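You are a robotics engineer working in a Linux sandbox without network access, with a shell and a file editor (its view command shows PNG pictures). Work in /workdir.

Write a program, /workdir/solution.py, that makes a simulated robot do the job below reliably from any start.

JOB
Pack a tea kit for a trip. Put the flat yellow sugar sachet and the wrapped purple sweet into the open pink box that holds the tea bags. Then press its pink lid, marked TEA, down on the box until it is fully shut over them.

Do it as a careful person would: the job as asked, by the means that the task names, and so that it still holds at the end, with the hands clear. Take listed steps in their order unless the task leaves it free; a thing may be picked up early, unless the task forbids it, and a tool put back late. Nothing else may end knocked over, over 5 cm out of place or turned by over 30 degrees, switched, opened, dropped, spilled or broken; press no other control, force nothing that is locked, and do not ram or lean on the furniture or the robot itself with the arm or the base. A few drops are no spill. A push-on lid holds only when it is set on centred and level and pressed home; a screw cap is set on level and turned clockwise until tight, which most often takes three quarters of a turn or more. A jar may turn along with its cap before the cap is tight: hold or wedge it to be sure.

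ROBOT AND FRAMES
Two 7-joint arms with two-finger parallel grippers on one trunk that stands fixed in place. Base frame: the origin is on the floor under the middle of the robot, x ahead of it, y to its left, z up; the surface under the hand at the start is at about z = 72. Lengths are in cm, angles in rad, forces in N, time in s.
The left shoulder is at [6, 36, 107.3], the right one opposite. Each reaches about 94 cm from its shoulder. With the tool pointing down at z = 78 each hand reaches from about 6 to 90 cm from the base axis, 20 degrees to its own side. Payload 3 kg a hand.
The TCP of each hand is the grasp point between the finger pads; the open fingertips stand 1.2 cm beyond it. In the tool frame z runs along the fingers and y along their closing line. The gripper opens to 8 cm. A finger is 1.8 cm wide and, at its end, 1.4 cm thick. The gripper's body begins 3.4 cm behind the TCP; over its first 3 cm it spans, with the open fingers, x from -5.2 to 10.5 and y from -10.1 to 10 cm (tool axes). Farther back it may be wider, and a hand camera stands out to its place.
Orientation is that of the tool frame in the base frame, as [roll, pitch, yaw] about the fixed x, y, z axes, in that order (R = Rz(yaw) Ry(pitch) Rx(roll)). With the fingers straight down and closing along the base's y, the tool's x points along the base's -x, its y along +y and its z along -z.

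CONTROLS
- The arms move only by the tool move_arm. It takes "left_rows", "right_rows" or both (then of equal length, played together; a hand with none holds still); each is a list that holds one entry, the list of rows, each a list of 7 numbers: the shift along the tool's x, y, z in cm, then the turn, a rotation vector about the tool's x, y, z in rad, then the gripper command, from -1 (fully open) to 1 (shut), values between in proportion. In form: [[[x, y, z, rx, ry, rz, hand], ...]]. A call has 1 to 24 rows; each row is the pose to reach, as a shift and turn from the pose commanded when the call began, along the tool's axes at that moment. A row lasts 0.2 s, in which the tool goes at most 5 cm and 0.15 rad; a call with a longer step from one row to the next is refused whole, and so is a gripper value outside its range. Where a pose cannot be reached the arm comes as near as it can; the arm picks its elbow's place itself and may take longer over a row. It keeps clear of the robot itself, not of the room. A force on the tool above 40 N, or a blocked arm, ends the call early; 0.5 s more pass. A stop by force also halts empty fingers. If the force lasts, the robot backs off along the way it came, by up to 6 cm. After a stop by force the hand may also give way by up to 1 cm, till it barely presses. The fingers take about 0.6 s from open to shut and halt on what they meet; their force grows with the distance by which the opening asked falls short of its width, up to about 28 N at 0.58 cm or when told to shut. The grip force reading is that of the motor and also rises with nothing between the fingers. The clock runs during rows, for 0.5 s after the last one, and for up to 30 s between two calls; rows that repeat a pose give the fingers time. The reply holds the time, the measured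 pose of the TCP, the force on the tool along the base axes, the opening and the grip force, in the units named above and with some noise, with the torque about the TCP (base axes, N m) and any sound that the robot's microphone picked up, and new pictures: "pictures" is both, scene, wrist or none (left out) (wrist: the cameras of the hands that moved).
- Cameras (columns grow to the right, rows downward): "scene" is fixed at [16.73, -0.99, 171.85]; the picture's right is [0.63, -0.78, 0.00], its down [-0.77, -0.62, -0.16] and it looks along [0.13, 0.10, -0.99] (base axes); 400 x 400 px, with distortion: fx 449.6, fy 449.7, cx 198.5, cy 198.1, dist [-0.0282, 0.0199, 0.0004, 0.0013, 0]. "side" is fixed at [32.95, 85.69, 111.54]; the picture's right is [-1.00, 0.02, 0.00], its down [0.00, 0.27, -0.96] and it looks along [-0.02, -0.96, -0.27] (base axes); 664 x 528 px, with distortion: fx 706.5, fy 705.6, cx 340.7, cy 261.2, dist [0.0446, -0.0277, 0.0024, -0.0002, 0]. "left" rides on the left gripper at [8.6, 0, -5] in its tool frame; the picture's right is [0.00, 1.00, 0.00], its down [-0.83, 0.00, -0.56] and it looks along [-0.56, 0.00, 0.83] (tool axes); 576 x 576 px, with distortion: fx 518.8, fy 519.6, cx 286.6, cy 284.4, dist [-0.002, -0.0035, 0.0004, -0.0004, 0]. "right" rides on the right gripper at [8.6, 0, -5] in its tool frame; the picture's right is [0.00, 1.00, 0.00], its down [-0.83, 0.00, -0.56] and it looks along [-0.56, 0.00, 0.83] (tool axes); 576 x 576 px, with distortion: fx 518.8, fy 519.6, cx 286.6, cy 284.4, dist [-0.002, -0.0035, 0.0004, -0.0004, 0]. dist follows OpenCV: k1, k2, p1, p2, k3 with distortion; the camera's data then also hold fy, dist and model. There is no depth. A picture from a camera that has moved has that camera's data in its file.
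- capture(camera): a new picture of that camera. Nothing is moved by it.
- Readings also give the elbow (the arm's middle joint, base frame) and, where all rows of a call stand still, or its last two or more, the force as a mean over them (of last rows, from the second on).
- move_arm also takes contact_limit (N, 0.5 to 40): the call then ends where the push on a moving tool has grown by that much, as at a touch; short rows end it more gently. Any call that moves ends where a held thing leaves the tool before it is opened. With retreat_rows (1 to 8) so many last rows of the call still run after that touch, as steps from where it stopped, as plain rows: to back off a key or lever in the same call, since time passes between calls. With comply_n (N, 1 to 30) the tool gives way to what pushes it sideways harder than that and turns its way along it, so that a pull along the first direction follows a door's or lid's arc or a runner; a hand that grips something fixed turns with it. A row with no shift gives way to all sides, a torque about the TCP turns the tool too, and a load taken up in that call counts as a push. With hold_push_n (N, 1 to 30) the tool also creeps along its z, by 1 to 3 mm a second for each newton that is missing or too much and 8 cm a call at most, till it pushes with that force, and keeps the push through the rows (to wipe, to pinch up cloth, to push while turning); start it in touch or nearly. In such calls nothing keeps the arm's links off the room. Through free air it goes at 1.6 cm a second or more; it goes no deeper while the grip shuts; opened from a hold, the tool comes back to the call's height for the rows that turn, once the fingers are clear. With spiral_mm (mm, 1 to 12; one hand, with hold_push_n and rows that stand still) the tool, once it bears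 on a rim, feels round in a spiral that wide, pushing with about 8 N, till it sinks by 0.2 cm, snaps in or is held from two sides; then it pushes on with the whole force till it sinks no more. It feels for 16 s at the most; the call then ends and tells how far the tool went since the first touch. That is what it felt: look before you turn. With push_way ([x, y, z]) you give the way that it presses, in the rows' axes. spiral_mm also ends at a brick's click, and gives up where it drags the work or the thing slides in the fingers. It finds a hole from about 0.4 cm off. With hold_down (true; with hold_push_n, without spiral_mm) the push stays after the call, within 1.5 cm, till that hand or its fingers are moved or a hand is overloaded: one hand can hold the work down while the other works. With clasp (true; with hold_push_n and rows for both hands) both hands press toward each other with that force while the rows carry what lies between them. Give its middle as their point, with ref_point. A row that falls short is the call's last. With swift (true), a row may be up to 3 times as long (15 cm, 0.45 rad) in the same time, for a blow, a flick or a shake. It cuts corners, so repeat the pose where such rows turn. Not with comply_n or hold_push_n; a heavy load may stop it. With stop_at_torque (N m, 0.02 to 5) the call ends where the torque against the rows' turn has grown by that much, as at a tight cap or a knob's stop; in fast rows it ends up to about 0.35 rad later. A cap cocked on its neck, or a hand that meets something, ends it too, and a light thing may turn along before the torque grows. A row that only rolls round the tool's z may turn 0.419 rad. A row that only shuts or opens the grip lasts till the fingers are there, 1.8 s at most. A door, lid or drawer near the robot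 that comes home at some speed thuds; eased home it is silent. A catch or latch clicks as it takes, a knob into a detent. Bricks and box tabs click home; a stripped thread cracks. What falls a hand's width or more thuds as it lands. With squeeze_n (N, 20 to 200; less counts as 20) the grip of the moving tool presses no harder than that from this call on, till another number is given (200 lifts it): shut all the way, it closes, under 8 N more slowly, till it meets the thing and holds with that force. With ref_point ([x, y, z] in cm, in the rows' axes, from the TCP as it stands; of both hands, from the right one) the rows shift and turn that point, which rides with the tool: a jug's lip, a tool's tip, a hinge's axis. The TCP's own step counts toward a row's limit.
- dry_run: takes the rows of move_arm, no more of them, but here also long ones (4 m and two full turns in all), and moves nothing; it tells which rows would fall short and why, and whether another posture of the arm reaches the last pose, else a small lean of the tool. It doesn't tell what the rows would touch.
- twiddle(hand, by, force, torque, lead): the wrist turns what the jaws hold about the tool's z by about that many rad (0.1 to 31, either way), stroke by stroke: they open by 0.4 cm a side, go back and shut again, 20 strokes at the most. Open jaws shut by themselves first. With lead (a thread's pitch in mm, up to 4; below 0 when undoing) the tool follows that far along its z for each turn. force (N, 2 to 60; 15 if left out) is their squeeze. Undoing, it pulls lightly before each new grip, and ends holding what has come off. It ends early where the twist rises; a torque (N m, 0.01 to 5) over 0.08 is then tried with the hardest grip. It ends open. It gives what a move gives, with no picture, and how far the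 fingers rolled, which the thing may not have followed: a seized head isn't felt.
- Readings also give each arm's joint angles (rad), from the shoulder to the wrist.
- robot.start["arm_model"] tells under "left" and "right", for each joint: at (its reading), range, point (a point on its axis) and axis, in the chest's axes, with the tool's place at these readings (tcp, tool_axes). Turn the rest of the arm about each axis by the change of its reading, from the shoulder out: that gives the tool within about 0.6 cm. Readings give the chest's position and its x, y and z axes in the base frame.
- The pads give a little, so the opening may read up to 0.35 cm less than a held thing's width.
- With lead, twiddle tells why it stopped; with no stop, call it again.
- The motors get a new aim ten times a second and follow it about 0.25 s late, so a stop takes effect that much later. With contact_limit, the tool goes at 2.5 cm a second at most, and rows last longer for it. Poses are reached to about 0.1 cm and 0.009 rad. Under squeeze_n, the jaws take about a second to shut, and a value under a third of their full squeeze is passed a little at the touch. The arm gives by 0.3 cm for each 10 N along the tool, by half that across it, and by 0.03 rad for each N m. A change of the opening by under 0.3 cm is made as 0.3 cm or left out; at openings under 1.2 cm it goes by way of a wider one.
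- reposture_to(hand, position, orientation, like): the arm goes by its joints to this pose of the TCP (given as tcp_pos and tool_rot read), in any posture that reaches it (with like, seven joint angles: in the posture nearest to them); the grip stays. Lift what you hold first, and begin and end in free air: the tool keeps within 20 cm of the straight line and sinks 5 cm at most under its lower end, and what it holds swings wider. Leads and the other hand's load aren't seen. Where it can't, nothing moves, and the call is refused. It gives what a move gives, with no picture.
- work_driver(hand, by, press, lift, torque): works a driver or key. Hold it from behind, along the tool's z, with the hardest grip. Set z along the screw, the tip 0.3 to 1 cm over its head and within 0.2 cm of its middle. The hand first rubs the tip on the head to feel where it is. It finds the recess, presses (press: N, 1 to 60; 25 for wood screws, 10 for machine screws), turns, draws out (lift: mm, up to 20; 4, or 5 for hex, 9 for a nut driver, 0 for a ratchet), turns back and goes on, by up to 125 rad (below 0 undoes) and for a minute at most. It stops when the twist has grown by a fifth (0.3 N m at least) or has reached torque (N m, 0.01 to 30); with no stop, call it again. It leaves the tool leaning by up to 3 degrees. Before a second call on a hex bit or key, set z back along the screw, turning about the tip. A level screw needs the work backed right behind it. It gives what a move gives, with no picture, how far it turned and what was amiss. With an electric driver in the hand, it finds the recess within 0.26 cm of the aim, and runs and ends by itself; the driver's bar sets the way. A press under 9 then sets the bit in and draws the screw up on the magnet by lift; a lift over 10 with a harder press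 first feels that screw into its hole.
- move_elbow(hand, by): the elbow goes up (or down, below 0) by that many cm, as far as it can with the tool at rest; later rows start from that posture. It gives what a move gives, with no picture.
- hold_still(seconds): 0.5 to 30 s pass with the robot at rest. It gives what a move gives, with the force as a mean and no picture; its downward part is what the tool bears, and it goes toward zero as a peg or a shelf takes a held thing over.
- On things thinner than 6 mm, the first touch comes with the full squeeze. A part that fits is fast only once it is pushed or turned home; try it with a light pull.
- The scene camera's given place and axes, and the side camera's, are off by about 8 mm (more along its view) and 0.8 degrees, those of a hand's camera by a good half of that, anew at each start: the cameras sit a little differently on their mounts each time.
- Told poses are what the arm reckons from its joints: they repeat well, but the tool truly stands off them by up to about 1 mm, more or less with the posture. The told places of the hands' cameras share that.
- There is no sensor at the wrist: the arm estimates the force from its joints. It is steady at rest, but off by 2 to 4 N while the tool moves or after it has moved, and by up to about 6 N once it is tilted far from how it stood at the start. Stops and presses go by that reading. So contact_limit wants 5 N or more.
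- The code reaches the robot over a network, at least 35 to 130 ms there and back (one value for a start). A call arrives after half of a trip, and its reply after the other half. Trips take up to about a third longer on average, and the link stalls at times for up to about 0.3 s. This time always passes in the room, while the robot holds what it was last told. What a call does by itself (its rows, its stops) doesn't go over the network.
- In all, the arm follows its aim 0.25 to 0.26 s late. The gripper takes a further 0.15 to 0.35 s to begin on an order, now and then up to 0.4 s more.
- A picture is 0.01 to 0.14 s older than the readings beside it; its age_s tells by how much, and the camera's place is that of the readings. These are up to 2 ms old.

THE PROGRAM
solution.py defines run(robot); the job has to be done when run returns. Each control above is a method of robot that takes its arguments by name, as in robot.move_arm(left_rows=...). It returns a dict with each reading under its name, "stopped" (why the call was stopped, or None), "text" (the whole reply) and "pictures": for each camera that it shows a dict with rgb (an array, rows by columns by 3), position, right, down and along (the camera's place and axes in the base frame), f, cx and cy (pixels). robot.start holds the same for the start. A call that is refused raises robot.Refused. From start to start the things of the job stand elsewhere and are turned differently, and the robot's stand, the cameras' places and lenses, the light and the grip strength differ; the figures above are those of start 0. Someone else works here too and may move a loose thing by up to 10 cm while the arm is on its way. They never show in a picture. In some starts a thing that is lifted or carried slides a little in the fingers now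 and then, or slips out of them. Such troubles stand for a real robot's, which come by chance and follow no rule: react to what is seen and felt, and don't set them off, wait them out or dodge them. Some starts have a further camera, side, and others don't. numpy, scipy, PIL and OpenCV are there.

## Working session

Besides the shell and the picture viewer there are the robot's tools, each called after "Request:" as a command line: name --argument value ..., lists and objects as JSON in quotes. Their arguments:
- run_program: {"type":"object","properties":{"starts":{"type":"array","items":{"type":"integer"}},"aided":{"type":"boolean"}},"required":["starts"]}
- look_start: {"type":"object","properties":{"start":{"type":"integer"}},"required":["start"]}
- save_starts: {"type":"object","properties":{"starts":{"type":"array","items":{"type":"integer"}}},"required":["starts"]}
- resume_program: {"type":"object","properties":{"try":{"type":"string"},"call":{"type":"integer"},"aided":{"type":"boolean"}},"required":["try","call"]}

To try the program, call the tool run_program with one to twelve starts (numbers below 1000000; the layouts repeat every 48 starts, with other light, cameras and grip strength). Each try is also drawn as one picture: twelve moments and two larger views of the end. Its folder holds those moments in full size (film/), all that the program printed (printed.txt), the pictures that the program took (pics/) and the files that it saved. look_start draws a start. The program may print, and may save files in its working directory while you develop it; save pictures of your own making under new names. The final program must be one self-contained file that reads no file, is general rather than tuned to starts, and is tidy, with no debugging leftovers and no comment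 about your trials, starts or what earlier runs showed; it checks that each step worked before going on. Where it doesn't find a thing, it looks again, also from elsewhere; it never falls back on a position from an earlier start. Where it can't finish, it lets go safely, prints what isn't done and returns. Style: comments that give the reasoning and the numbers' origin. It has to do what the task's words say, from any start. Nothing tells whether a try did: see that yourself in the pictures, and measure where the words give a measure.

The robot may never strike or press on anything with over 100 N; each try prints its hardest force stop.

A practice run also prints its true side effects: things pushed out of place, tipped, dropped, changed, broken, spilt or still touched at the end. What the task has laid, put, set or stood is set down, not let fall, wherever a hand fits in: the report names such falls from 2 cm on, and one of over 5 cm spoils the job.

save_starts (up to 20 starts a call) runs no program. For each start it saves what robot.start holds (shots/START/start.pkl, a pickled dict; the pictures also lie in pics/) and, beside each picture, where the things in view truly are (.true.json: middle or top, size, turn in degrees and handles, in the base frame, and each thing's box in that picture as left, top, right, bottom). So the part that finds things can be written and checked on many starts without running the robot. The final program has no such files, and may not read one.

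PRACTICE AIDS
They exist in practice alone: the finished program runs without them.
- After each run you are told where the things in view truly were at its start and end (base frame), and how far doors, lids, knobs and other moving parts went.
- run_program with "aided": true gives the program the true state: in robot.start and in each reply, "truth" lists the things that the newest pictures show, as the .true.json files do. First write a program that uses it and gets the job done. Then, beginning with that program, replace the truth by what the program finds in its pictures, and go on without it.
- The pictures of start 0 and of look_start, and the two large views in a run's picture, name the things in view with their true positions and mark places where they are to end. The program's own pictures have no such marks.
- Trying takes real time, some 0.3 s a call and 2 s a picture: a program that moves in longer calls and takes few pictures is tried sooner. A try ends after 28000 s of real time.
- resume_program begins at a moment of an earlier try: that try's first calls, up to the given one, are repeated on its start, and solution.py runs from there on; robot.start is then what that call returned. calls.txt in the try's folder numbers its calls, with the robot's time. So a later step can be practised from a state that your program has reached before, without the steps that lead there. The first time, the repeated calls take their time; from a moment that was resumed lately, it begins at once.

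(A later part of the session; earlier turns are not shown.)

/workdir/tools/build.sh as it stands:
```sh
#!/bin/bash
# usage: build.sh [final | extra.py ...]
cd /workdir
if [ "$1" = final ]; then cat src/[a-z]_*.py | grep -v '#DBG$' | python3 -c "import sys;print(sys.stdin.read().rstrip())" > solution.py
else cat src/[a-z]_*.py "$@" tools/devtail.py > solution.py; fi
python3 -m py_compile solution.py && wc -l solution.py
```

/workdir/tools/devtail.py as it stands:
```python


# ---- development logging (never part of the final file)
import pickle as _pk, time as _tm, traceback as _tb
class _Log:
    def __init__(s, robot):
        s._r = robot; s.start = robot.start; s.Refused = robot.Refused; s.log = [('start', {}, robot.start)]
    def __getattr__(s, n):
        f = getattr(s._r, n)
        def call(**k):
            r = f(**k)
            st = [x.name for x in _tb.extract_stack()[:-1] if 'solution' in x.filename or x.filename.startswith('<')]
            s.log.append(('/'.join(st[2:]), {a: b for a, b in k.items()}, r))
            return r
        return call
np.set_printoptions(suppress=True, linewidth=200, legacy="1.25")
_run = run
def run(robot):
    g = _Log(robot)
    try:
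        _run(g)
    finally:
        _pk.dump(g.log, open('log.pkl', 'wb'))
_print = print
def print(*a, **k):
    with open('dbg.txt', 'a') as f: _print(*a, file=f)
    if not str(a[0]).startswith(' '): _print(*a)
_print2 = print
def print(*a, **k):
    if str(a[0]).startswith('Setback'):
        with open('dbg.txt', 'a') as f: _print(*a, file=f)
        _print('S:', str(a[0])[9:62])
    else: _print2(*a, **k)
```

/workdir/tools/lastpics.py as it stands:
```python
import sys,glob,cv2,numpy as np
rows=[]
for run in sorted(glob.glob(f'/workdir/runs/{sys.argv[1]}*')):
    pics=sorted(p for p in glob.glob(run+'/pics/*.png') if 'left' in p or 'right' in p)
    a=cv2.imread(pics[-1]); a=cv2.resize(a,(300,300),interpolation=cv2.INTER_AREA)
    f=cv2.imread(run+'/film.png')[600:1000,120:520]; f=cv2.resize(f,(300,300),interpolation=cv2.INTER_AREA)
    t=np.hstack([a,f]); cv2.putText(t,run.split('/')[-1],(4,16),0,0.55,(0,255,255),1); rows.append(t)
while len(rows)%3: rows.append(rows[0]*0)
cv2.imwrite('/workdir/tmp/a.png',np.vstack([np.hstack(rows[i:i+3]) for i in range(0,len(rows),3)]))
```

Request:
run_program --starts '[42,43,44,45,46,47]'

```text
start 42: the program ran to its end; ended at 265 s after 150 calls; force stops 0; side effects: none; picture: runs/047_start42/film.png
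truly, at the start (base frame, cm): yellow sugar sachet middle [40.0, -10.0, 72.3]; pink tea box top [26.3, 23.2, 72.3], turned 17.0 degrees; wrapped sweet middle [42.6, -15.9, 72.5], turned 46.0 degrees; pink tea box middle [26.3, 23.2, 74.3], turned 17.0 degrees; pink sugar box lid middle [61.5, -5.0, 76.5], turned 28.0 degrees; pink sugar box middle [61.5, -5.0, 74.3], turned 28.0 degrees; pink tea box lid middle [39.0, 29.0, 72.5], turned -90.0 degrees; kettle base contact middle [81.5, -8.0, 74.6], slid to -0.0 (shut 0.0, open 0.4); black napkin holder middle [72.5, 11.5, 75.7], turned -140.0 degrees; tea bag middle [26.3, 23.2, 74.4]; black kettle base middle [81.5, -8.0, 73.2], turned -90.0 degrees; gold-banded cup middle [56.6, 17.6, 75.5], turned 175.0 degrees; gold-banded cup middle [54.2, 27.9, 75.5], turned 165.0 degrees; sponge middle [57.0, -28.0, 73.6]; black kettle base cord middle [82.4, -29.6, 72.9]
truly, at the end (base frame, cm): yellow sugar sachet middle [26.2, 23.4, 75.2]; pink tea box top [26.3, 23.3, 72.3], turned 17.0 degrees; wrapped sweet middle [23.8, 23.7, 74.9], turned 55.0 degrees; pink tea box middle [26.3, 23.3, 74.3], turned 17.0 degrees; teaspoon middle [60.0, -46.0, 72.7], turned 3.0 degrees; gold-banded cup middle [54.2, 27.9, 75.5], turned 165.0 degrees
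truly, parts that move: kettle base contact slides from 0 (shut) to 4 (open) mm: -0 at the start, -0 to -0 on the way, -0 at the end
Done: the sachet and the sweet are in the tea box and its lid is shut.

start 43: the program ran to its end; ended at 278 s after 157 calls; force stops 0; side effects: none; picture: runs/047_start43/film.png
truly, at the start (base frame, cm): yellow sugar sachet middle [35.0, -10.0, 72.3]; pink tea box top [22.8, -1.6, 72.3], turned 98.0 degrees; wrapped sweet middle [32.4, 5.4, 72.5], turned -91.0 degrees; pink tea box middle [22.8, -1.6, 74.3], turned 98.0 degrees; lid middle [65.0, -31.0, 93.0], turned -90.0 degrees; gold-banded cup middle [49.2, 27.8, 75.5], turned 165.0 degrees; water bottle middle [65.0, -31.0, 82.6], turned -90.0 degrees; gold-banded cup middle [51.6, 17.6, 75.5], turned 175.0 degrees; pink sugar box lid middle [56.5, -5.0, 76.5], turned 28.0 degrees; small paper scrap middle [65.4, 42.7, 72.1], its own corners [[64.9, 43.8, 72.1], [64.9, 41.6, 72.1], [65.9, 41.6, 72.1], [65.9, 43.8, 72.0]], 100% lying open; pink tea box lid middle [34.0, 29.0, 72.5], turned -90.0 degrees; sponge middle [52.0, -28.0, 73.6]; pink sugar box middle [56.5, -5.0, 74.3], turned 28.0 degrees; black napkin holder middle [67.5, 11.5, 75.7], turned -140.0 degrees; kettle base contact middle [76.5, -8.0, 74.6], slid to -0.0 (shut 0.0, open 0.4); black kettle base plug middle [82.3, -38.0, 80.5], turned -90.0 degrees
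truly, at the end (base frame, cm): yellow sugar sachet middle [22.9, -1.6, 75.1]; pink tea box top [22.8, -1.5, 72.3], turned 98.0 degrees; wrapped sweet middle [21.9, -3.3, 75.3], turned 155.0 degrees; pink tea box middle [22.8, -1.5, 74.3], turned 98.0 degrees; teaspoon middle [55.0, -46.0, 72.7], turned 3.0 degrees; gold-banded cup middle [49.2, 27.8, 75.5], turned 165.0 degrees; water bottle middle [65.0, -31.0, 82.6], turned -90.0 degrees; sponge middle [52.0, -28.0, 73.6]; clear zip bag middle [63.1, 85.5, 72.9]; paper napkin middle [62.7, 85.3, 72.5], its own corners [[58.2, 90.7, 72.4], [59.9, 79.0, 72.5], [67.2, 80.0, 72.5], [65.6, 91.7, 72.5]], 100% lying open
truly, parts that move: kettle base contact slides from 0 (shut) to 4 (open) mm: -0 at the start, -0 to -0 on the way, -0 at the end
Done: the sachet and the sweet are in the tea box and its lid is shut.

start 44: the program ran to its end; ended at 226 s after 136 calls; force stops 0; side effects: none; picture: runs/047_start44/film.png
truly, at the start (base frame, cm): yellow sugar sachet middle [45.0, -15.0, 72.3]; pink tea box top [50.3, -5.1, 72.3], turned -164.0 degrees; wrapped sweet middle [31.5, -10.2, 72.5], turned -24.0 degrees; pink tea box middle [50.3, -5.1, 74.3], turned -164.0 degrees; lid middle [75.0, -36.0, 93.0], turned -90.0 degrees; gold-banded cup middle [59.2, 22.8, 75.5], turned 165.0 degrees; gold-banded cup middle [61.6, 12.6, 75.5], turned 175.0 degrees; water bottle middle [75.0, -36.0, 82.6], turned -90.0 degrees; sponge middle [62.0, -33.0, 73.6]; pink sugar box lid middle [66.5, -10.0, 76.5], turned 28.0 degrees; small paper scrap middle [75.4, 37.7, 72.1], its own corners [[74.9, 38.8, 72.1], [74.9, 36.6, 72.1], [75.9, 36.6, 72.1], [75.9, 38.8, 72.0]], 100% lying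 open; black napkin holder middle [77.5, 6.5, 75.7], turned -140.0 degrees; pink sugar box middle [66.5, -10.0, 74.3], turned 28.0 degrees; pink tea box lid middle [44.0, 24.0, 72.5], turned -90.0 degrees; tea bag middle [50.3, -5.1, 74.4]; teaspoon middle [64.0, -46.0, 72.7], turned -1.0 degrees
truly, at the end (base frame, cm): yellow sugar sachet middle [50.2, -5.2, 75.0]; pink tea box top [50.2, -5.2, 72.3], turned -164.0 degrees; wrapped sweet middle [48.1, -4.6, 75.3], turned -104.0 degrees; pink tea box middle [50.2, -5.2, 74.3], turned -164.0 degrees; teaspoon middle [65.0, -51.0, 72.7], turned 3.0 degrees; teaspoon middle [64.0, -46.0, 72.7], turned -1.0 degrees; lid middle [75.0, -36.0, 93.0], turned -90.0 degrees; sponge middle [62.0, -33.0, 73.6]
truly, parts that move: kettle base contact slides from 0 (shut) to 4 (open) mm: -0 at the start, -0 to -0 on the way, -0 at the end
Done: the sachet and the sweet are in the tea box and its lid is shut.

start 45: the program ran to its end; ended at 252 s after 139 calls; force stops 0; side effects: none; picture: runs/047_start45/film.png
truly, at the start (base frame, cm): yellow sugar sachet middle [40.0, -5.0, 72.3]; pink tea box top [44.8, 16.4, 72.3], turned -74.0 degrees; wrapped sweet middle [26.6, -17.7, 72.5], turned 151.0 degrees; pink tea box middle [44.8, 16.4, 74.3], turned -74.0 degrees; pink sugar box lid middle [61.5, 0.0, 76.5], turned 28.0 degrees; pink sugar box middle [61.5, 0.0, 74.3], turned 28.0 degrees; tea bag middle [44.8, 16.4, 74.4]; sponge middle [57.0, -23.0, 73.6]; pink tea box lid middle [39.0, 34.0, 72.5], turned -90.0 degrees; tea bag middle [44.8, 16.4, 73.6]; gold-banded cup middle [54.2, 32.8, 75.5], turned 165.0 degrees; tea bag middle [44.8, 16.4, 72.8]; water bottle middle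 [70.0, -26.0, 82.6], turned -90.0 degrees; gold-banded cup middle [56.6, 22.6, 75.5], turned 175.0 degrees; black napkin holder middle [72.5, 16.5, 75.7], turned -140.0 degrees; kettle base contact middle [81.5, -3.0, 74.6], slid to -0.0 (shut 0.0, open 0.4)
truly, at the end (base frame, cm): yellow sugar sachet middle [44.8, 16.3, 75.0]; pink tea box top [44.8, 16.4, 72.3], turned -74.0 degrees; wrapped sweet middle [44.4, 14.0, 75.2], turned 166.0 degrees; pink tea box middle [44.8, 16.4, 74.3], turned -74.0 degrees; gold-banded cup middle [54.2, 32.8, 75.5], turned 165.0 degrees; teaspoon middle [60.0, -41.0, 72.7], turned 3.0 degrees; teaspoon middle [59.0, -36.0, 72.7], turned -1.0 degrees
truly, parts that move: kettle base contact slides from 0 (shut) to 4 (open) mm: -0 at the start, -0 to -0 on the way, -0 at the end
Done: the sachet and the sweet are in the tea box and its lid is shut.

start 46: the program ran to its end; ended at 248 s after 140 calls; force stops 0; side effects: none; picture: runs/047_start46/film.png
truly, at the start (base frame, cm): yellow sugar sachet middle [45.0, -15.0, 72.3]; pink tea box top [32.6, 11.5, 72.3], turned 11.0 degrees; wrapped sweet middle [41.2, 14.4, 72.5], turned 7.0 degrees; pink tea box middle [32.6, 11.5, 74.3], turned 11.0 degrees; pink sugar box lid middle [66.5, -10.0, 76.5], turned 28.0 degrees; pink tea box lid middle [44.0, 24.0, 72.5], turned -90.0 degrees; pink sugar box middle [66.5, -10.0, 74.3], turned 28.0 degrees; gold-banded cup middle [59.2, 22.9, 75.5], turned 165.0 degrees; water bottle middle [75.0, -36.0, 82.6], turned -90.0 degrees; sponge middle [62.0, -33.0, 73.6]; gold-banded cup middle [61.6, 12.6, 75.5], turned 175.0 degrees; tea bag middle [32.6, 11.5, 74.4]; black napkin holder middle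 [77.5, 6.5, 75.7], turned -140.0 degrees; kettle base contact middle [86.5, -13.0, 74.6], slid to -0.0 (shut 0.0, open 0.4); tea bag middle [32.6, 11.5, 73.6]; tea bag middle [32.6, 11.5, 72.8]
truly, at the end (base frame, cm): yellow sugar sachet middle [32.6, 11.6, 75.1]; pink tea box top [32.7, 11.6, 72.3], turned 11.0 degrees; wrapped sweet middle [30.9, 12.4, 75.4], turned -110.0 degrees; pink tea box middle [32.7, 11.6, 74.3], turned 11.0 degrees; teaspoon middle [65.0, -51.0, 72.7], turned 3.0 degrees; teaspoon middle [64.0, -46.0, 72.7], turned -1.0 degrees; sponge middle [62.0, -33.0, 73.6]
truly, parts that move: kettle base contact slides from 0 (shut) to 4 (open) mm: -0 at the start, -0 to -0 on the way, -0 at the end
Done: the sachet and the sweet are in the tea box and its lid is shut.

start 47: the program ran to its end; ended at 320 s after 188 calls; force stops 0; side effects: none; picture: runs/047_start47/film.png
truly, at the start (base frame, cm): yellow sugar sachet middle [50.0, -20.0, 72.3]; pink tea box top [54.1, 5.2, 72.3], turned 65.0 degrees; wrapped sweet middle [54.9, -25.7, 72.5], turned 84.0 degrees; pink tea box middle [54.1, 5.2, 74.3], turned 65.0 degrees; lid middle [80.0, -41.0, 93.0], turned -90.0 degrees; gold-banded cup middle [64.2, 17.9, 75.5], turned 165.0 degrees; gold-banded cup middle [66.6, 7.6, 75.5], turned 175.0 degrees; tea bag middle [54.1, 5.2, 74.4]; pink tea box lid middle [49.0, 19.0, 72.5], turned -90.0 degrees; tea bag middle [54.1, 5.2, 73.6]; tea bag middle [54.1, 5.2, 72.8]; sponge middle [67.0, -38.0, 73.6]; water bottle middle [80.0, -41.0, 82.6], turned -90.0 degrees; pink sugar box lid middle [71.5, -15.0, 76.5], turned 28.0 degrees; pink sugar box middle [71.5, -15.0, 74.3], turned 28.0 degrees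; teaspoon middle [69.0, -51.0, 72.7], turned -1.0 degrees
truly, at the end (base frame, cm): yellow sugar sachet middle [54.1, 5.0, 75.0]; pink tea box top [54.2, 5.1, 72.3], turned 66.0 degrees; wrapped sweet middle [52.5, 4.0, 75.4], turned 124.0 degrees; pink tea box middle [54.2, 5.1, 74.3], turned 66.0 degrees; teaspoon middle [69.0, -51.0, 72.7], turned -1.0 degrees; teaspoon middle [70.0, -56.0, 72.7], turned 3.0 degrees; sponge middle [67.0, -38.0, 73.6]
truly, parts that move: kettle base contact slides from 0 (shut) to 4 (open) mm: -0 at the start, -0 to -0 on the way, -0 at the end
Setback: the left arm was stopped: stopped in row 1 (left hand): the held thing left the tool; the commanded pose is now the measured one.
Done: the sachet and the sweet are in the tea box and its lid is shut.
```

Request:
run_program --starts '[1001,2002,3003,4004,5005,6006]'

```text
start 1001: the program ran to its end; ended at 251 s after 145 calls; force stops 0; side effects: none; picture: runs/048_start1001/film.png
truly, at the start (base frame, cm): yellow sugar sachet middle [45.0, -15.0, 72.3]; pink tea box top [54.4, 1.9, 72.3], turned 78.0 degrees; wrapped sweet middle [39.4, 6.5, 72.5], turned 76.0 degrees; pink tea box middle [54.4, 1.9, 74.3], turned 78.0 degrees; gold-banded cup middle [59.2, 22.8, 75.5], turned 165.0 degrees; pink sugar box lid middle [66.5, -10.0, 76.5], turned 28.0 degrees; gold-banded cup middle [61.6, 12.6, 75.5], turned 175.0 degrees; pink sugar box middle [66.5, -10.0, 74.3], turned 28.0 degrees; pink tea box lid middle [44.0, 24.0, 72.5], turned -90.0 degrees; water bottle middle [75.0, -36.0, 82.6], turned -90.0 degrees; sponge middle [62.0, -33.0, 73.6]; small paper scrap middle [75.4, 37.7, 72.1], its own corners [[74.9, 38.8, 72.1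], [74.9, 36.6, 72.1], [75.9, 36.6, 72.1], [75.9, 38.8, 72.0]], 100% lying open; tea bag middle [54.4, 1.9, 74.4]; tea bag middle [54.4, 1.9, 73.6]; black napkin holder middle [77.5, 6.5, 75.7], turned -140.0 degrees; kettle base contact middle [86.5, -13.0, 74.6], slid to -0.0 (shut 0.0, open 0.4)
truly, at the end (base frame, cm): yellow sugar sachet middle [54.4, 1.8, 75.2]; pink tea box top [54.4, 1.9, 72.3], turned 78.0 degrees; wrapped sweet middle [52.9, 0.1, 75.2], turned 146.0 degrees; pink tea box middle [54.4, 1.9, 74.3], turned 78.0 degrees; teaspoon middle [65.0, -51.0, 72.7], turned 3.0 degrees; teaspoon middle [64.0, -46.0, 72.7], turned -1.0 degrees; sponge middle [62.0, -33.0, 73.6]
truly, parts that move: kettle base contact slides from 0 (shut) to 4 (open) mm: -0 at the start, -0 to -0 on the way, -0 at the end
Done: the sachet and the sweet are in the tea box and its lid is shut.

start 2002: the program ran to its end; ended at 245 s after 143 calls; force stops 0; side effects: none; picture: runs/048_start2002/film.png
truly, at the start (base frame, cm): yellow sugar sachet middle [45.0, -15.0, 72.3]; pink tea box top [39.0, 11.2, 72.3], turned 162.0 degrees; wrapped sweet middle [28.9, -11.0, 72.5], turned -83.0 degrees; pink tea box middle [39.0, 11.2, 74.3], turned 162.0 degrees; pink sugar box lid middle [66.5, -10.0, 76.5], turned 28.0 degrees; gold-banded cup middle [59.2, 22.8, 75.5], turned 165.0 degrees; pink sugar box middle [66.5, -10.0, 74.3], turned 28.0 degrees; gold-banded cup middle [61.6, 12.6, 75.5], turned 175.0 degrees; pink tea box lid middle [44.0, 24.0, 72.5], turned -90.0 degrees; small paper scrap middle [75.4, 37.7, 72.1], its own corners [[74.9, 38.8, 72.1], [74.9, 36.6, 72.1], [75.9, 36.6, 72.1], [75.9, 38.8, 72.0]],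 100% lying open; sponge middle [62.0, -33.0, 73.6]; water bottle middle [75.0, -36.0, 82.6], turned -90.0 degrees; tea bag middle [39.0, 11.2, 74.4]; black napkin holder middle [77.5, 6.5, 75.7], turned -140.0 degrees; kettle base contact middle [86.5, -13.0, 74.6], slid to -0.0 (shut 0.0, open 0.4); black kettle base middle [86.5, -13.0, 73.2], turned -90.0 degrees
truly, at the end (base frame, cm): yellow sugar sachet middle [39.0, 11.2, 75.0]; pink tea box top [39.0, 11.2, 72.3], turned 161.0 degrees; wrapped sweet middle [40.3, 9.6, 75.4], turned -140.0 degrees; pink tea box middle [39.0, 11.2, 74.3], turned 161.0 degrees; teaspoon middle [65.0, -51.0, 72.7], turned 3.0 degrees; teaspoon middle [64.0, -46.0, 72.7], turned -1.0 degrees; sponge middle [62.0, -33.0, 73.6]
truly, parts that move: kettle base contact slides from 0 (shut) to 4 (open) mm: -0 at the start, -0 to -0 on the way, -0 at the end
Done: the sachet and the sweet are in the tea box and its lid is shut.

start 3003: the program ran to its end; ended at 251 s after 146 calls; force stops 0; side effects: none; picture: runs/048_start3003/film.png
truly, at the start (base frame, cm): yellow sugar sachet middle [45.0, -5.0, 72.3]; pink tea box top [34.9, 11.2, 72.3], turned 174.0 degrees; wrapped sweet middle [39.2, -13.4, 72.5], turned -125.0 degrees; pink tea box middle [34.9, 11.2, 74.3], turned 174.0 degrees; lid middle [75.0, -26.0, 93.0], turned -90.0 degrees; gold-banded cup middle [59.2, 32.8, 75.5], turned 165.0 degrees; pink tea box lid middle [44.0, 34.0, 72.5], turned -90.0 degrees; water bottle middle [75.0, -26.0, 82.6], turned -90.0 degrees; gold-banded cup middle [61.6, 22.6, 75.5], turned 175.0 degrees; sponge middle [62.0, -23.0, 73.6]; pink sugar box lid middle [66.5, 0.0, 76.5], turned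 28.0 degrees; pink sugar box middle [66.5, 0.0, 74.3], turned 28.0 degrees; teaspoon middle [64.0, -36.0, 72.7], turned -1.0 degrees; small paper scrap middle [75.4, 47.7, 72.1], its own corners [[74.9, 48.8, 72.1], [74.9, 46.6, 72.1], [75.9, 46.6, 72.1], [75.9, 48.8, 72.0]], 100% lying open; tea bag middle [34.9, 11.2, 74.4]; tea bag middle [34.9, 11.2, 73.6]
truly, at the end (base frame, cm): yellow sugar sachet middle [34.9, 11.1, 75.1]; pink tea box top [34.9, 11.1, 72.3], turned 174.0 degrees; wrapped sweet middle [36.8, 9.7, 75.2], turned -116.0 degrees; pink tea box middle [34.9, 11.1, 74.3], turned 174.0 degrees; gold-banded cup middle [59.2, 32.8, 75.5], turned 165.0 degrees; teaspoon middle [65.0, -41.0, 72.7], turned 3.0 degrees
truly, parts that move: kettle base contact slides from 0 (shut) to 4 (open) mm: -0 at the start, -0 to -0 on the way, -0 at the end
Done: the sachet and the sweet are in the tea box and its lid is shut.

start 4004: the program ran to its end; ended at 247 s after 145 calls; force stops 0; side effects: none; picture: runs/048_start4004/film.png
truly, at the start (base frame, cm): yellow sugar sachet middle [35.0, -5.0, 72.3]; pink tea box top [23.8, 21.3, 72.3], turned -69.0 degrees; wrapped sweet middle [43.6, -5.9, 72.5], turned -57.0 degrees; pink tea box middle [23.8, 21.3, 74.3], turned -69.0 degrees; gold-banded cup middle [49.2, 32.9, 75.5], turned 165.0 degrees; pink tea box lid middle [34.0, 34.0, 72.5], turned -90.0 degrees; gold-banded cup middle [51.6, 22.6, 75.5], turned 175.0 degrees; tea bag middle [23.8, 21.3, 74.4]; tea bag middle [23.8, 21.3, 73.6]; pink sugar box lid middle [56.5, 0.0, 76.5], turned 28.0 degrees; tea bag middle [23.8, 21.3, 72.8]; pink sugar box middle [56.5, 0.0, 74.3], turned 28.0 degrees; small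 paper scrap middle [65.4, 47.7, 72.1], its own corners [[64.9, 48.8, 72.1], [64.9, 46.6, 72.1], [65.9, 46.6, 72.1], [65.9, 48.8, 72.0]], 100% lying open; lid middle [65.0, -26.0, 93.0], turned -90.0 degrees; black napkin holder middle [67.5, 16.5, 75.7], turned -140.0 degrees
truly, at the end (base frame, cm): yellow sugar sachet middle [23.5, 21.1, 75.1]; pink tea box top [23.6, 21.1, 72.3], turned -68.0 degrees; wrapped sweet middle [23.1, 19.1, 75.3], turned -5.0 degrees; pink tea box middle [23.6, 21.1, 74.3], turned -68.0 degrees; teaspoon middle [55.0, -41.0, 72.7], turned 3.0 degrees; gold-banded cup middle [49.2, 32.9, 75.5], turned 165.0 degrees; small paper scrap middle [65.4, 47.7, 72.1], its own corners [[64.9, 48.8, 72.1], [64.9, 46.6, 72.1], [65.9, 46.6, 72.1], [65.9, 48.8, 72.0]], 100% lying open; teaspoon middle [54.0, -36.0, 72.7], turned -1.0 degrees; lid middle [65.0, -26.0, 93.0], turned -90.0 degrees
Done: the sachet and the sweet are in the tea box and its lid is shut.

start 5005: the program ran to its end; ended at 688 s after 334 calls; force stops 0; side effects: none; picture: runs/048_start5005/film.png
truly, at the start (base frame, cm): yellow sugar sachet middle [55.0, -15.0, 72.3]; pink tea box top [60.5, -3.4, 72.3], turned -10.0 degrees; wrapped sweet middle [54.2, -27.3, 72.5], turned 98.0 degrees; pink tea box middle [60.5, -3.4, 74.3], turned -10.0 degrees; gold-banded cup middle [69.2, 22.8, 75.5], turned 165.0 degrees; gold-banded cup middle [71.6, 12.6, 75.5], turned 175.0 degrees; pink tea box lid middle [54.0, 24.0, 72.5], turned -90.0 degrees; small paper scrap middle [85.4, 37.7, 72.1], its own corners [[84.9, 38.8, 72.1], [84.9, 36.6, 72.1], [85.9, 36.6, 72.1], [85.9, 38.8, 72.0]], 100% lying open; tea bag middle [60.5,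 -3.4, 74.4]; tea bag middle [60.5, -3.4, 73.6]; black napkin holder middle [87.5, 6.5, 75.7], turned -140.0 degrees; tea bag middle [60.5, -3.4, 72.8]; sponge middle [72.0, -33.0, 73.6]; pink sugar box lid middle [76.5, -10.0, 76.5], turned 28.0 degrees; water bottle middle [85.0, -36.0, 82.6], turned -90.0 degrees; pink sugar box middle [76.5, -10.0, 74.3], turned 28.0 degrees
truly, at the end (base frame, cm): yellow sugar sachet middle [64.5, -5.3, 75.1]; pink tea box top [64.5, -5.2, 72.3], turned -22.0 degrees; wrapped sweet middle [65.6, -6.9, 75.4], turned 43.0 degrees; pink tea box middle [64.5, -5.2, 74.3], turned -22.0 degrees
truly, parts that move: kettle base contact slides from 0 (shut) to 4 (open) mm: -0 at the start, -0 to -0 on the way, -0 at the end
Setback: the left arm was stopped: stopped in row 12 (left hand): the held thing left the tool; the commanded pose is now the measured one.
Setback: the lid had to be pushed free first.
Setback: the lid had to be pushed free first.
Setback: row 1 steps farther than a row can; nothing moved.
Setback: the lid is no longer where it was.
Setback: the lid is no longer where it was.
Setback: the lid is no longer where it was.
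Setback: row 1 steps farther than a row can; nothing moved.
Setback: the lid is no longer where it was.
Setback: the lid is no longer where it was.
Setback: the lid is no longer where it was.
Setback: the lid is no longer where it was.
Not done: the tea box is not shut.

start 6006: the program ran to its end; ended at 249 s after 138 calls; force stops 0; side effects: none; picture: runs/048_start6006/film.png
truly, at the start (base frame, cm): yellow sugar sachet middle [40.0, -10.0, 72.3]; pink tea box top [27.6, 16.5, 72.3], turned -110.0 degrees; wrapped sweet middle [25.8, -10.2, 72.5], turned 31.0 degrees; pink tea box middle [27.6, 16.5, 74.3], turned -110.0 degrees; pink sugar box lid middle [61.5, -5.0, 76.5], turned 28.0 degrees; pink tea box lid middle [39.0, 29.0, 72.5], turned -90.0 degrees; pink sugar box middle [61.5, -5.0, 74.3], turned 28.0 degrees; gold-banded cup middle [54.2, 27.8, 75.5], turned 165.0 degrees; gold-banded cup middle [56.6, 17.6, 75.5], turned 175.0 degrees; tea bag middle [27.6, 16.5, 74.4]; tea bag middle [27.6, 16.5, 73.6]; lid middle [70.0, -31.0, 93.0], turned -90.0 degrees; tea bag middle [27.6, 16.5, 72.8]; sponge middle [57.0, -28.0, 73.6]; black napkin holder middle [72.5, 11.5, 75.7], turned -140.0 degrees; water bottle middle [70.0, -31.0, 82.6], turned -90.0 degrees
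truly, at the end (base frame, cm): yellow sugar sachet middle [27.4, 16.6, 75.1]; wrapped sweet middle [25.8, 15.4, 75.4], turned 130.0 degrees; pink tea box middle [27.4, 16.6, 74.3], turned -109.0 degrees; teaspoon middle [60.0, -46.0, 72.7], turned 3.0 degrees; lid middle [70.0, -31.0, 93.0], turned -90.0 degrees; gold-banded cup middle [54.2, 27.8, 75.5], turned 165.0 degrees
truly, parts that move: kettle base contact slides from 0 (shut) to 4 (open) mm: -0 at the start, -0 to -0 on the way, -0 at the end
Done: the sachet and the sweet are in the tea box and its lid is shut.
```

```bash
cd /workdir; python3 tools/lastpics.py "04[78]_"
```

```text
(no output)
```

View /workdir/tmp/a.png

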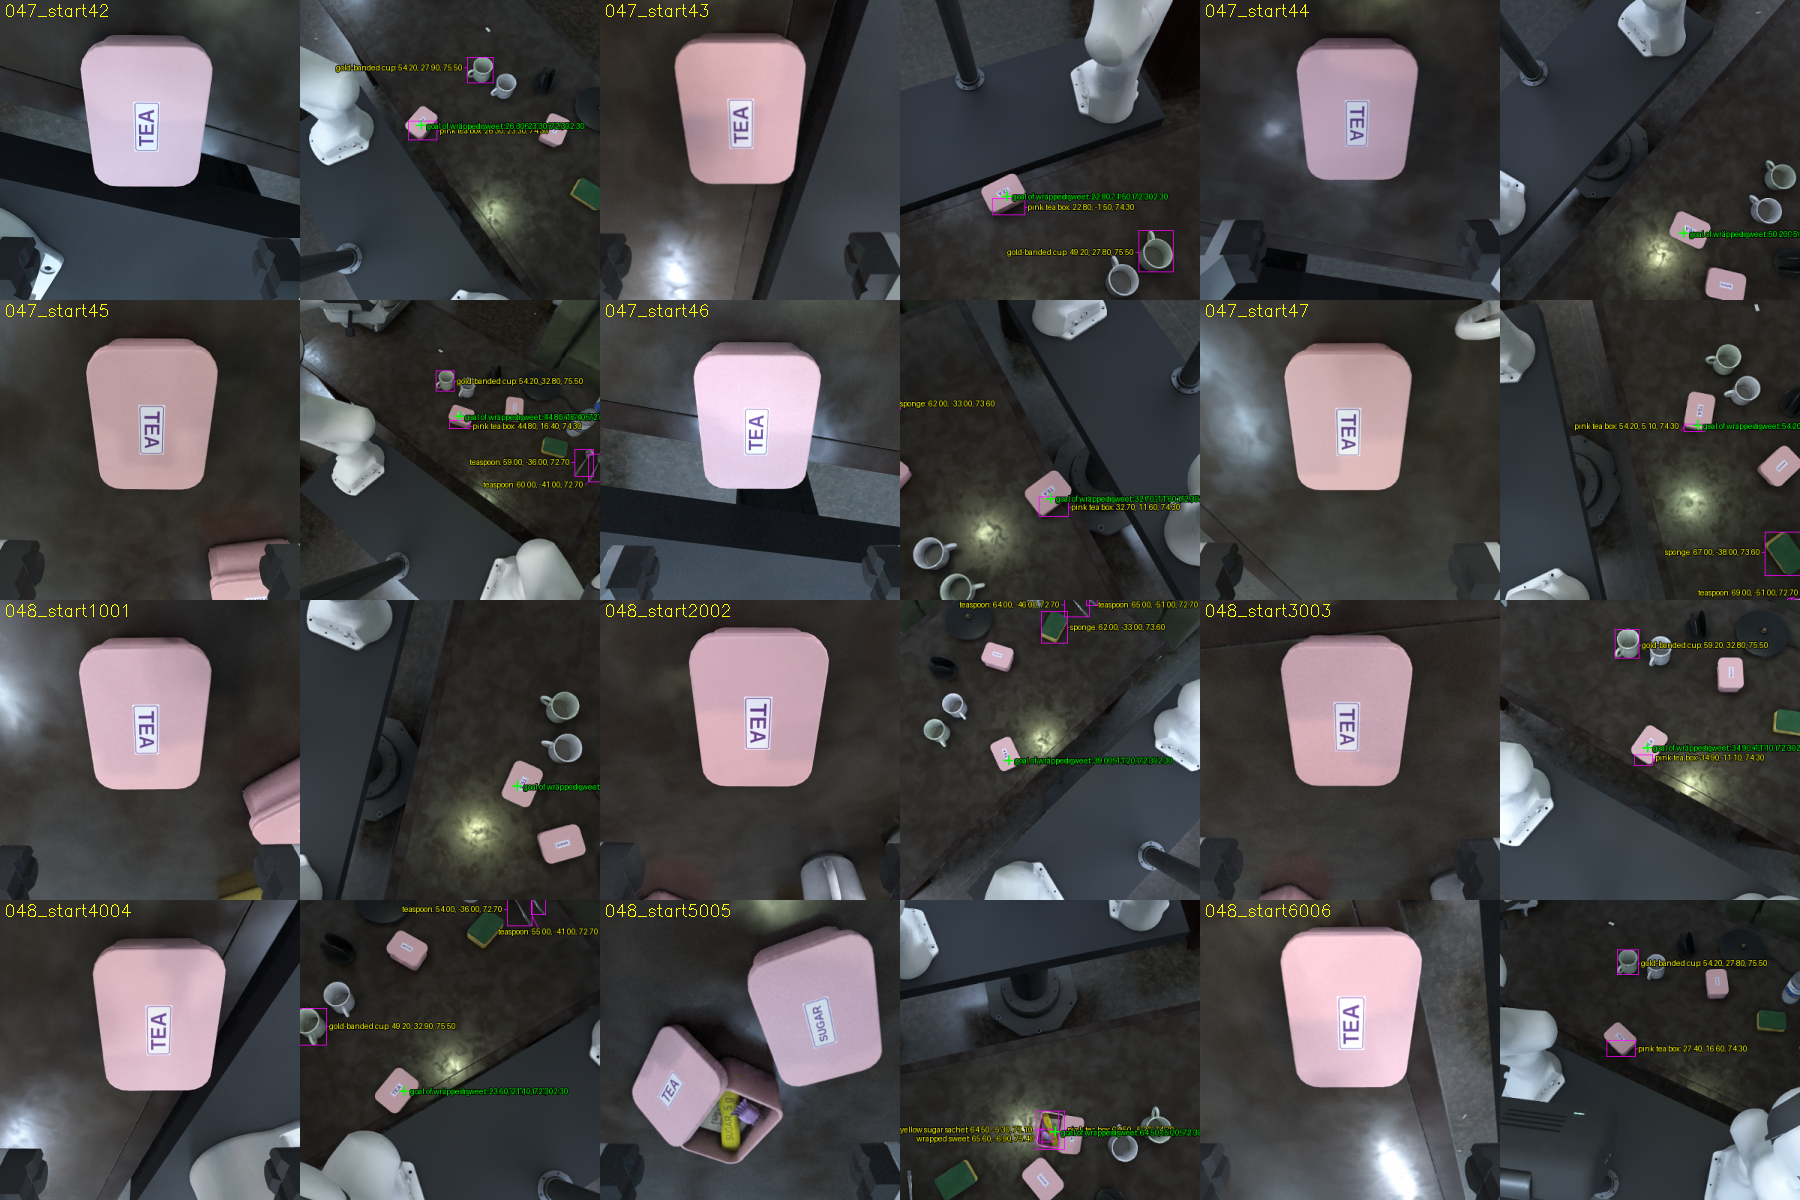

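```bash
cd /workdir; tools/build.sh /dev/null; cat tools/show.py | head -30; cat tools/calls.py; wc -l runs/048_start5005/calls.txt; sed -n 1,3p runs/048_start5005/calls.txt | cut -c1-200; grep -n "left the tool" runs/048_start5005/calls.txt | cut -c1-200
```

```text
1304 solution.py
from lib import *
run=sys.argv[1]; a=int(sys.argv[2]) if len(sys.argv)>2 else 0; b=int(sys.argv[3]) if len(sys.argv)>3 else None
w=int(sys.argv[4]) if len(sys.argv)>4 else 300
ims=[];labs=[]
for i,(t,r) in enumerate(log(run)):
    if i<max(a,1) or (b and i>b): continue
    for c,p in (r.get('pictures') or {}).items():
        ims.append(cv2.resize(p['rgb'][...,::-1],(w,w),interpolation=cv2.INTER_AREA)); labs.append(f"{i} {t.split('/')[-3] if t.count('/')>1 else t} {c[0]} {r[c+'_tcp_pos'][2] if c in('left','right') else ''}")
cv2.imwrite('/workdir/tmp/a.png',mont(ims,max(1,1800//w),None,labs))
from lib import *
run=sorted(glob.glob(f'/workdir/runs/{sys.argv[1]}*'))[0]; a=int(sys.argv[2]) if len(sys.argv)>2 else 1; b=int(sys.argv[3]) if len(sys.argv)>3 else 9999
for i,(t,k,r) in enumerate(pickle.load(open(run+'/log.pkl','rb'))):
    if not a<=i<=b or 'time' not in r: continue
    h='left' if 'left_rows' in k else 'right'
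    extra=[l for l in r['text'].split('\n') if l.startswith('heard')]
    print(i,'/'.join(t.split('/')[-4:]),h[0],r['time'],r[h+'_tcp_pos'],r[h+'_ft_force'],r[h+'_grip_width'],r[h+'_gripper_force'],(r['stopped'] or '')[:150],*extra)
    if len(sys.argv)>4:
        for x in r.get('truth',[]):
            if 'centre' in x and x['name'] in('yellow sugar sachet','wrapped sweet','pink tea box','pink tea box lid'): print('       ',x['name'],x['centre'],x.get('yaw'),x.get('tilt'),x.get('foot_top_z'),x.get('top_z',''))
332 runs/048_start5005/calls.txt
1 0.8 s move_arm
2 3.5 s reposture_to
3 5.6 s reposture_to
```

Request:
run_program --starts '[5005]' --aided true

```text
start 5005: the program ran to its end; ended at 284 s after 158 calls; force stops 0; side effects: none; picture: runs/049_start5005/film.png
truly, at the start (base frame, cm): yellow sugar sachet middle [55.0, -15.0, 72.3]; pink tea box top [60.5, -3.4, 72.3], turned -10.0 degrees; wrapped sweet middle [54.2, -27.3, 72.5], turned 98.0 degrees; pink tea box middle [60.5, -3.4, 74.3], turned -10.0 degrees; gold-banded cup middle [69.2, 22.8, 75.5], turned 165.0 degrees; gold-banded cup middle [71.6, 12.6, 75.5], turned 175.0 degrees; pink tea box lid middle [54.0, 24.0, 72.5], turned -90.0 degrees; small paper scrap middle [85.4, 37.7, 72.1], its own corners [[84.9, 38.8, 72.1], [84.9, 36.6, 72.1], [85.9, 36.6, 72.1], [85.9, 38.8, 72.0]], 100% lying open; tea bag middle [60.5, -3.4, 74.4]; tea bag middle [60.5, -3.4, 73.6]; black napkin holder middle [87.5, 6.5, 75.7], turned -140.0 degrees; tea bag middle [60.5, -3.4, 72.8]; sponge middle [72.0, -33.0, 73.6]; pink sugar box lid middle [76.5, -10.0, 76.5], turned 28.0 degrees; water bottle middle [85.0, -36.0, 82.6], turned -90.0 degrees; pink sugar box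 middle [76.5, -10.0, 74.3], turned 28.0 degrees
truly, at the end (base frame, cm): yellow sugar sachet middle [60.6, -3.5, 75.1]; pink tea box top [60.6, -3.5, 72.3], turned -10.0 degrees; wrapped sweet middle [62.1, -4.8, 75.4], turned 48.0 degrees; pink tea box middle [60.6, -3.5, 74.3], turned -10.0 degrees
truly, parts that move: kettle base contact slides from 0 (shut) to 4 (open) mm: -0 at the start, -0 to -0 on the way, -0 at the end
Done: the sachet and the sweet are in the tea box and its lid is shut.
```

```bash
cd /workdir; sed -n 112,215p runs/048_start5005/calls.txt | awk '{printf "%s:%s:%s ", $1,$2,substr($4,1,3)}'; echo; ls runs/048_start5005/pics/*.png | sed 's/.*\///' | tr '\n' ' ' | cut -c1-2500; cat tools/x8.py | head -30; cat tools/xhead.py | head -40
```

```text
112:202.7:rep 113:203.5:mov 114:206.4:rep 115:207.3:mov 116:208.7:mov 117:212.8:rep 118:215.6:rep 119:216.5:mov 120:219.8:rep 121:220.6:mov 122:225.7:rep 123:226.5:mov 124:229.4:rep 125:230.3:mov 126:236.7:mov 127:237.7:mov 128:238.5:mov 129:240.8:mov 130:241.6:mov 131:244.2:mov 132:246.4:mov 133:247.8:mov 134:248.6:mov 135:250.1:mov 136:250.9:mov 137:252.0:mov 138:255.4:mov 139:256.2:mov 140:257.5:mov 141:258.7:mov 142:259.7:mov 143:261.3:mov 144:262.5:rep 145:263.3:mov 146:264.7:rep 147:265.5:mov 148:268.7:rep 149:269.5:mov 150:274.4:rep 151:275.2:mov 152:278.1:rep 153:278.9:mov 154:282.5:mov 155:288.0:mov 156:290.8:mov 157:294.2:mov 158:295.1:mov 159:297.1:mov 160:297.9:mov 161:299.5:mov 162:304.6:rep 163:305.4:mov 164:308.5:rep 165:309.3:mov 166:314.1:rep 167:315.0:mov 168:317.9:rep 169:318.7:mov 170:324.0:mov 171:329.4:mov 172:332.2:mov 173:335.6:mov 174:336.4:mov 175:338.5:mov 176:339.3:mov 177:340.9:mov 178:343.9:rep 179:344.8:mov 180:348.0:rep 181:348.9:mov 182:354.0:rep 183:354.9:mov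 184:357.7:rep 185:358.6:mov 186:365.9:mov 187:367.4:mov 188:371.6:rep 189:374.1:rep 190:374.9:mov 191:376.4:mov 192:379.2:rep 193:379.3:cap 194:382.2:rep 195:383.0:mov 196:386.3:rep 197:387.2:mov 198:392.3:rep 199:393.1:mov 200:396.0:rep 201:396.8:mov 202:400.7:mov 203:401.5:mov 204:402.4:mov 205:404.3:mov 206:408.4:rep 207:410.9:rep 208:411.8:mov 209:413.3:mov 210:416.1:rep 211:416.3:cap 212:419.9:rep 213:420.7:mov 214:424.1:rep 215:424.9:mov 
000_left.png 000_right.png 000_scene.png 000_side.png 005_scene.png 007_left.png 010_left.png 012_left.png 016_left.png 018_left.png 021_left.png 023_left.png 027_left.png 030_left.png 033_left.png 035_left.png 039_left.png 041_left.png 052_left.png 054_left.png 058_left.png 060_left.png 064_left.png 071_left.png 073_left.png 076_left.png 078_left.png 084_right.png 086_right.png 089_right.png 091_right.png 093_right.png 096_right.png 099_right.png 102_right.png 105_right.png 107_right.png 111_right.png 113_right.png 118_right.png 120_right.png 123_right.png 126_right.png 129_right.png 135_right.png 137_right.png 140_right.png 142_right.png 147_left.png 149_left.png 151_left.png 154_left.png 157_left.png 159_left.png 164_left.png 166_left.png 170_left.png 176_left.png 178_left.png 180_left.png 183_left.png 185_left.png 197_left.png 199_left.png 201_left.png 203_left.png 215_left.png 217_left.png 219_left.png 221_left.png 228_right.png 231_scene.png 233_left.png 235_left.png 237_left.png 239_left.png 243_left.png 247_right.png 250_scene.png 252_left.png 254_left.png 256_left.png 258_left.png 262_left.png 266_right.png 269_scene.png 271_left.png 273_left.png 275_left.png 277_left.png 280_left.png 285_right.png 288_scene.png 290_left.png 292_left.png 294_left.png 296_left.png 303_right.png 306_scene.png 308_left.png 310_left.png 312_left.png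 314_left.png 318_left.png 323_right.png 326_scene.png 328_left.png 330_left.png 332_left.png 334_left.png 337_left.png 342_right.png 345_scene.png 347_left.png 349_left.png 351_left.png 353_left.png 357_left.png 362_right.png 365_scene.png 367_left.png 369_left.png 371_left.png 373_left.png 376_left.png 

def run(robot):
    job=Job(robot); arm=job.arms[0]
    def go(ws,**k):
        t=arm.reply['time']
        arm.reply=robot.move_arm(left_rows=[[[0,0,0,0,0,0,1-w/4] for w in ws]],**k)
        return arm.reply['time']-t, arm.width
    for tag,a,ws,sq in (('A',2.8,[1.4],200),('B',2.8,[1.4],20),('C',1.9,[1.4],200),('D',1.9,[1.4],20),('E',2.8,list(np.linspace(2.7,1.4,10)),200),('F',1.75,[1.4],200)):
        out=[]
        for k in range(24):
            go([a],squeeze_n=sq); w0=arm.width
            d,w=go(ws)
            out.append('%.2f>%.2f/%.1f'%(w0,w,d))
        print(' ',tag,' '.join(out))

NAMES={SACHET:'yellow sugar sachet',SWEET:'wrapped sweet',LID:'pink tea box lid',BOX:'pink tea box'}
def true(r,n):
    x=[t for t in r['truth'] if t['name']==NAMES[n] and 'centre' in t][0]
    if 'corners' in x:
        c=np.array(x['corners']);e=[np.linalg.norm(c[i]-c[(i+1)%4]) for i in range(2)]
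        i=int(np.argmax(e)); v=c[i]-c[i+1]+c[(i+3)%4]-c[(i+2)%4]; yaw=np.arctan2(v[1],v[0])
    else: yaw=np.radians(x['yaw'])
    return upright(*x['centre'],yaw),x
def tell(r,n):
    T,x=true(r,n); return f"{n} {x['centre']} yaw {np.degrees(yaw_of(T)):.0f} tilt {x.get('tilt')} {x.get('foot_top_z',x.get('top_z'))}"
```

```bash
cd /workdir; python3 - <<'E'
import cv2,numpy as np,glob
ims=[]
for n in (203,215,217,219,221,233,235,237,239,243,252,254,256,258,262,271,273,275,277,280,290,296,318,337):
    f=glob.glob(f'runs/048_start5005/pics/{n:03d}_*.png')[0]
    a=cv2.resize(cv2.imread(f),(300,300),interpolation=cv2.INTER_AREA); cv2.putText(a,str(n),(4,16),0,0.55,(0,255,255),1); ims.append(a)
cv2.imwrite('tmp/a.png',np.vstack([np.hstack(ims[i:i+6]) for i in range(0,24,6)]))
E
grep -l "capture" tools/x*.py; sed -n 1,60p tools/x6.py
```

```text
tools/x1.py

Arm.snapped=property(lambda s:False,lambda s,v:None)
```

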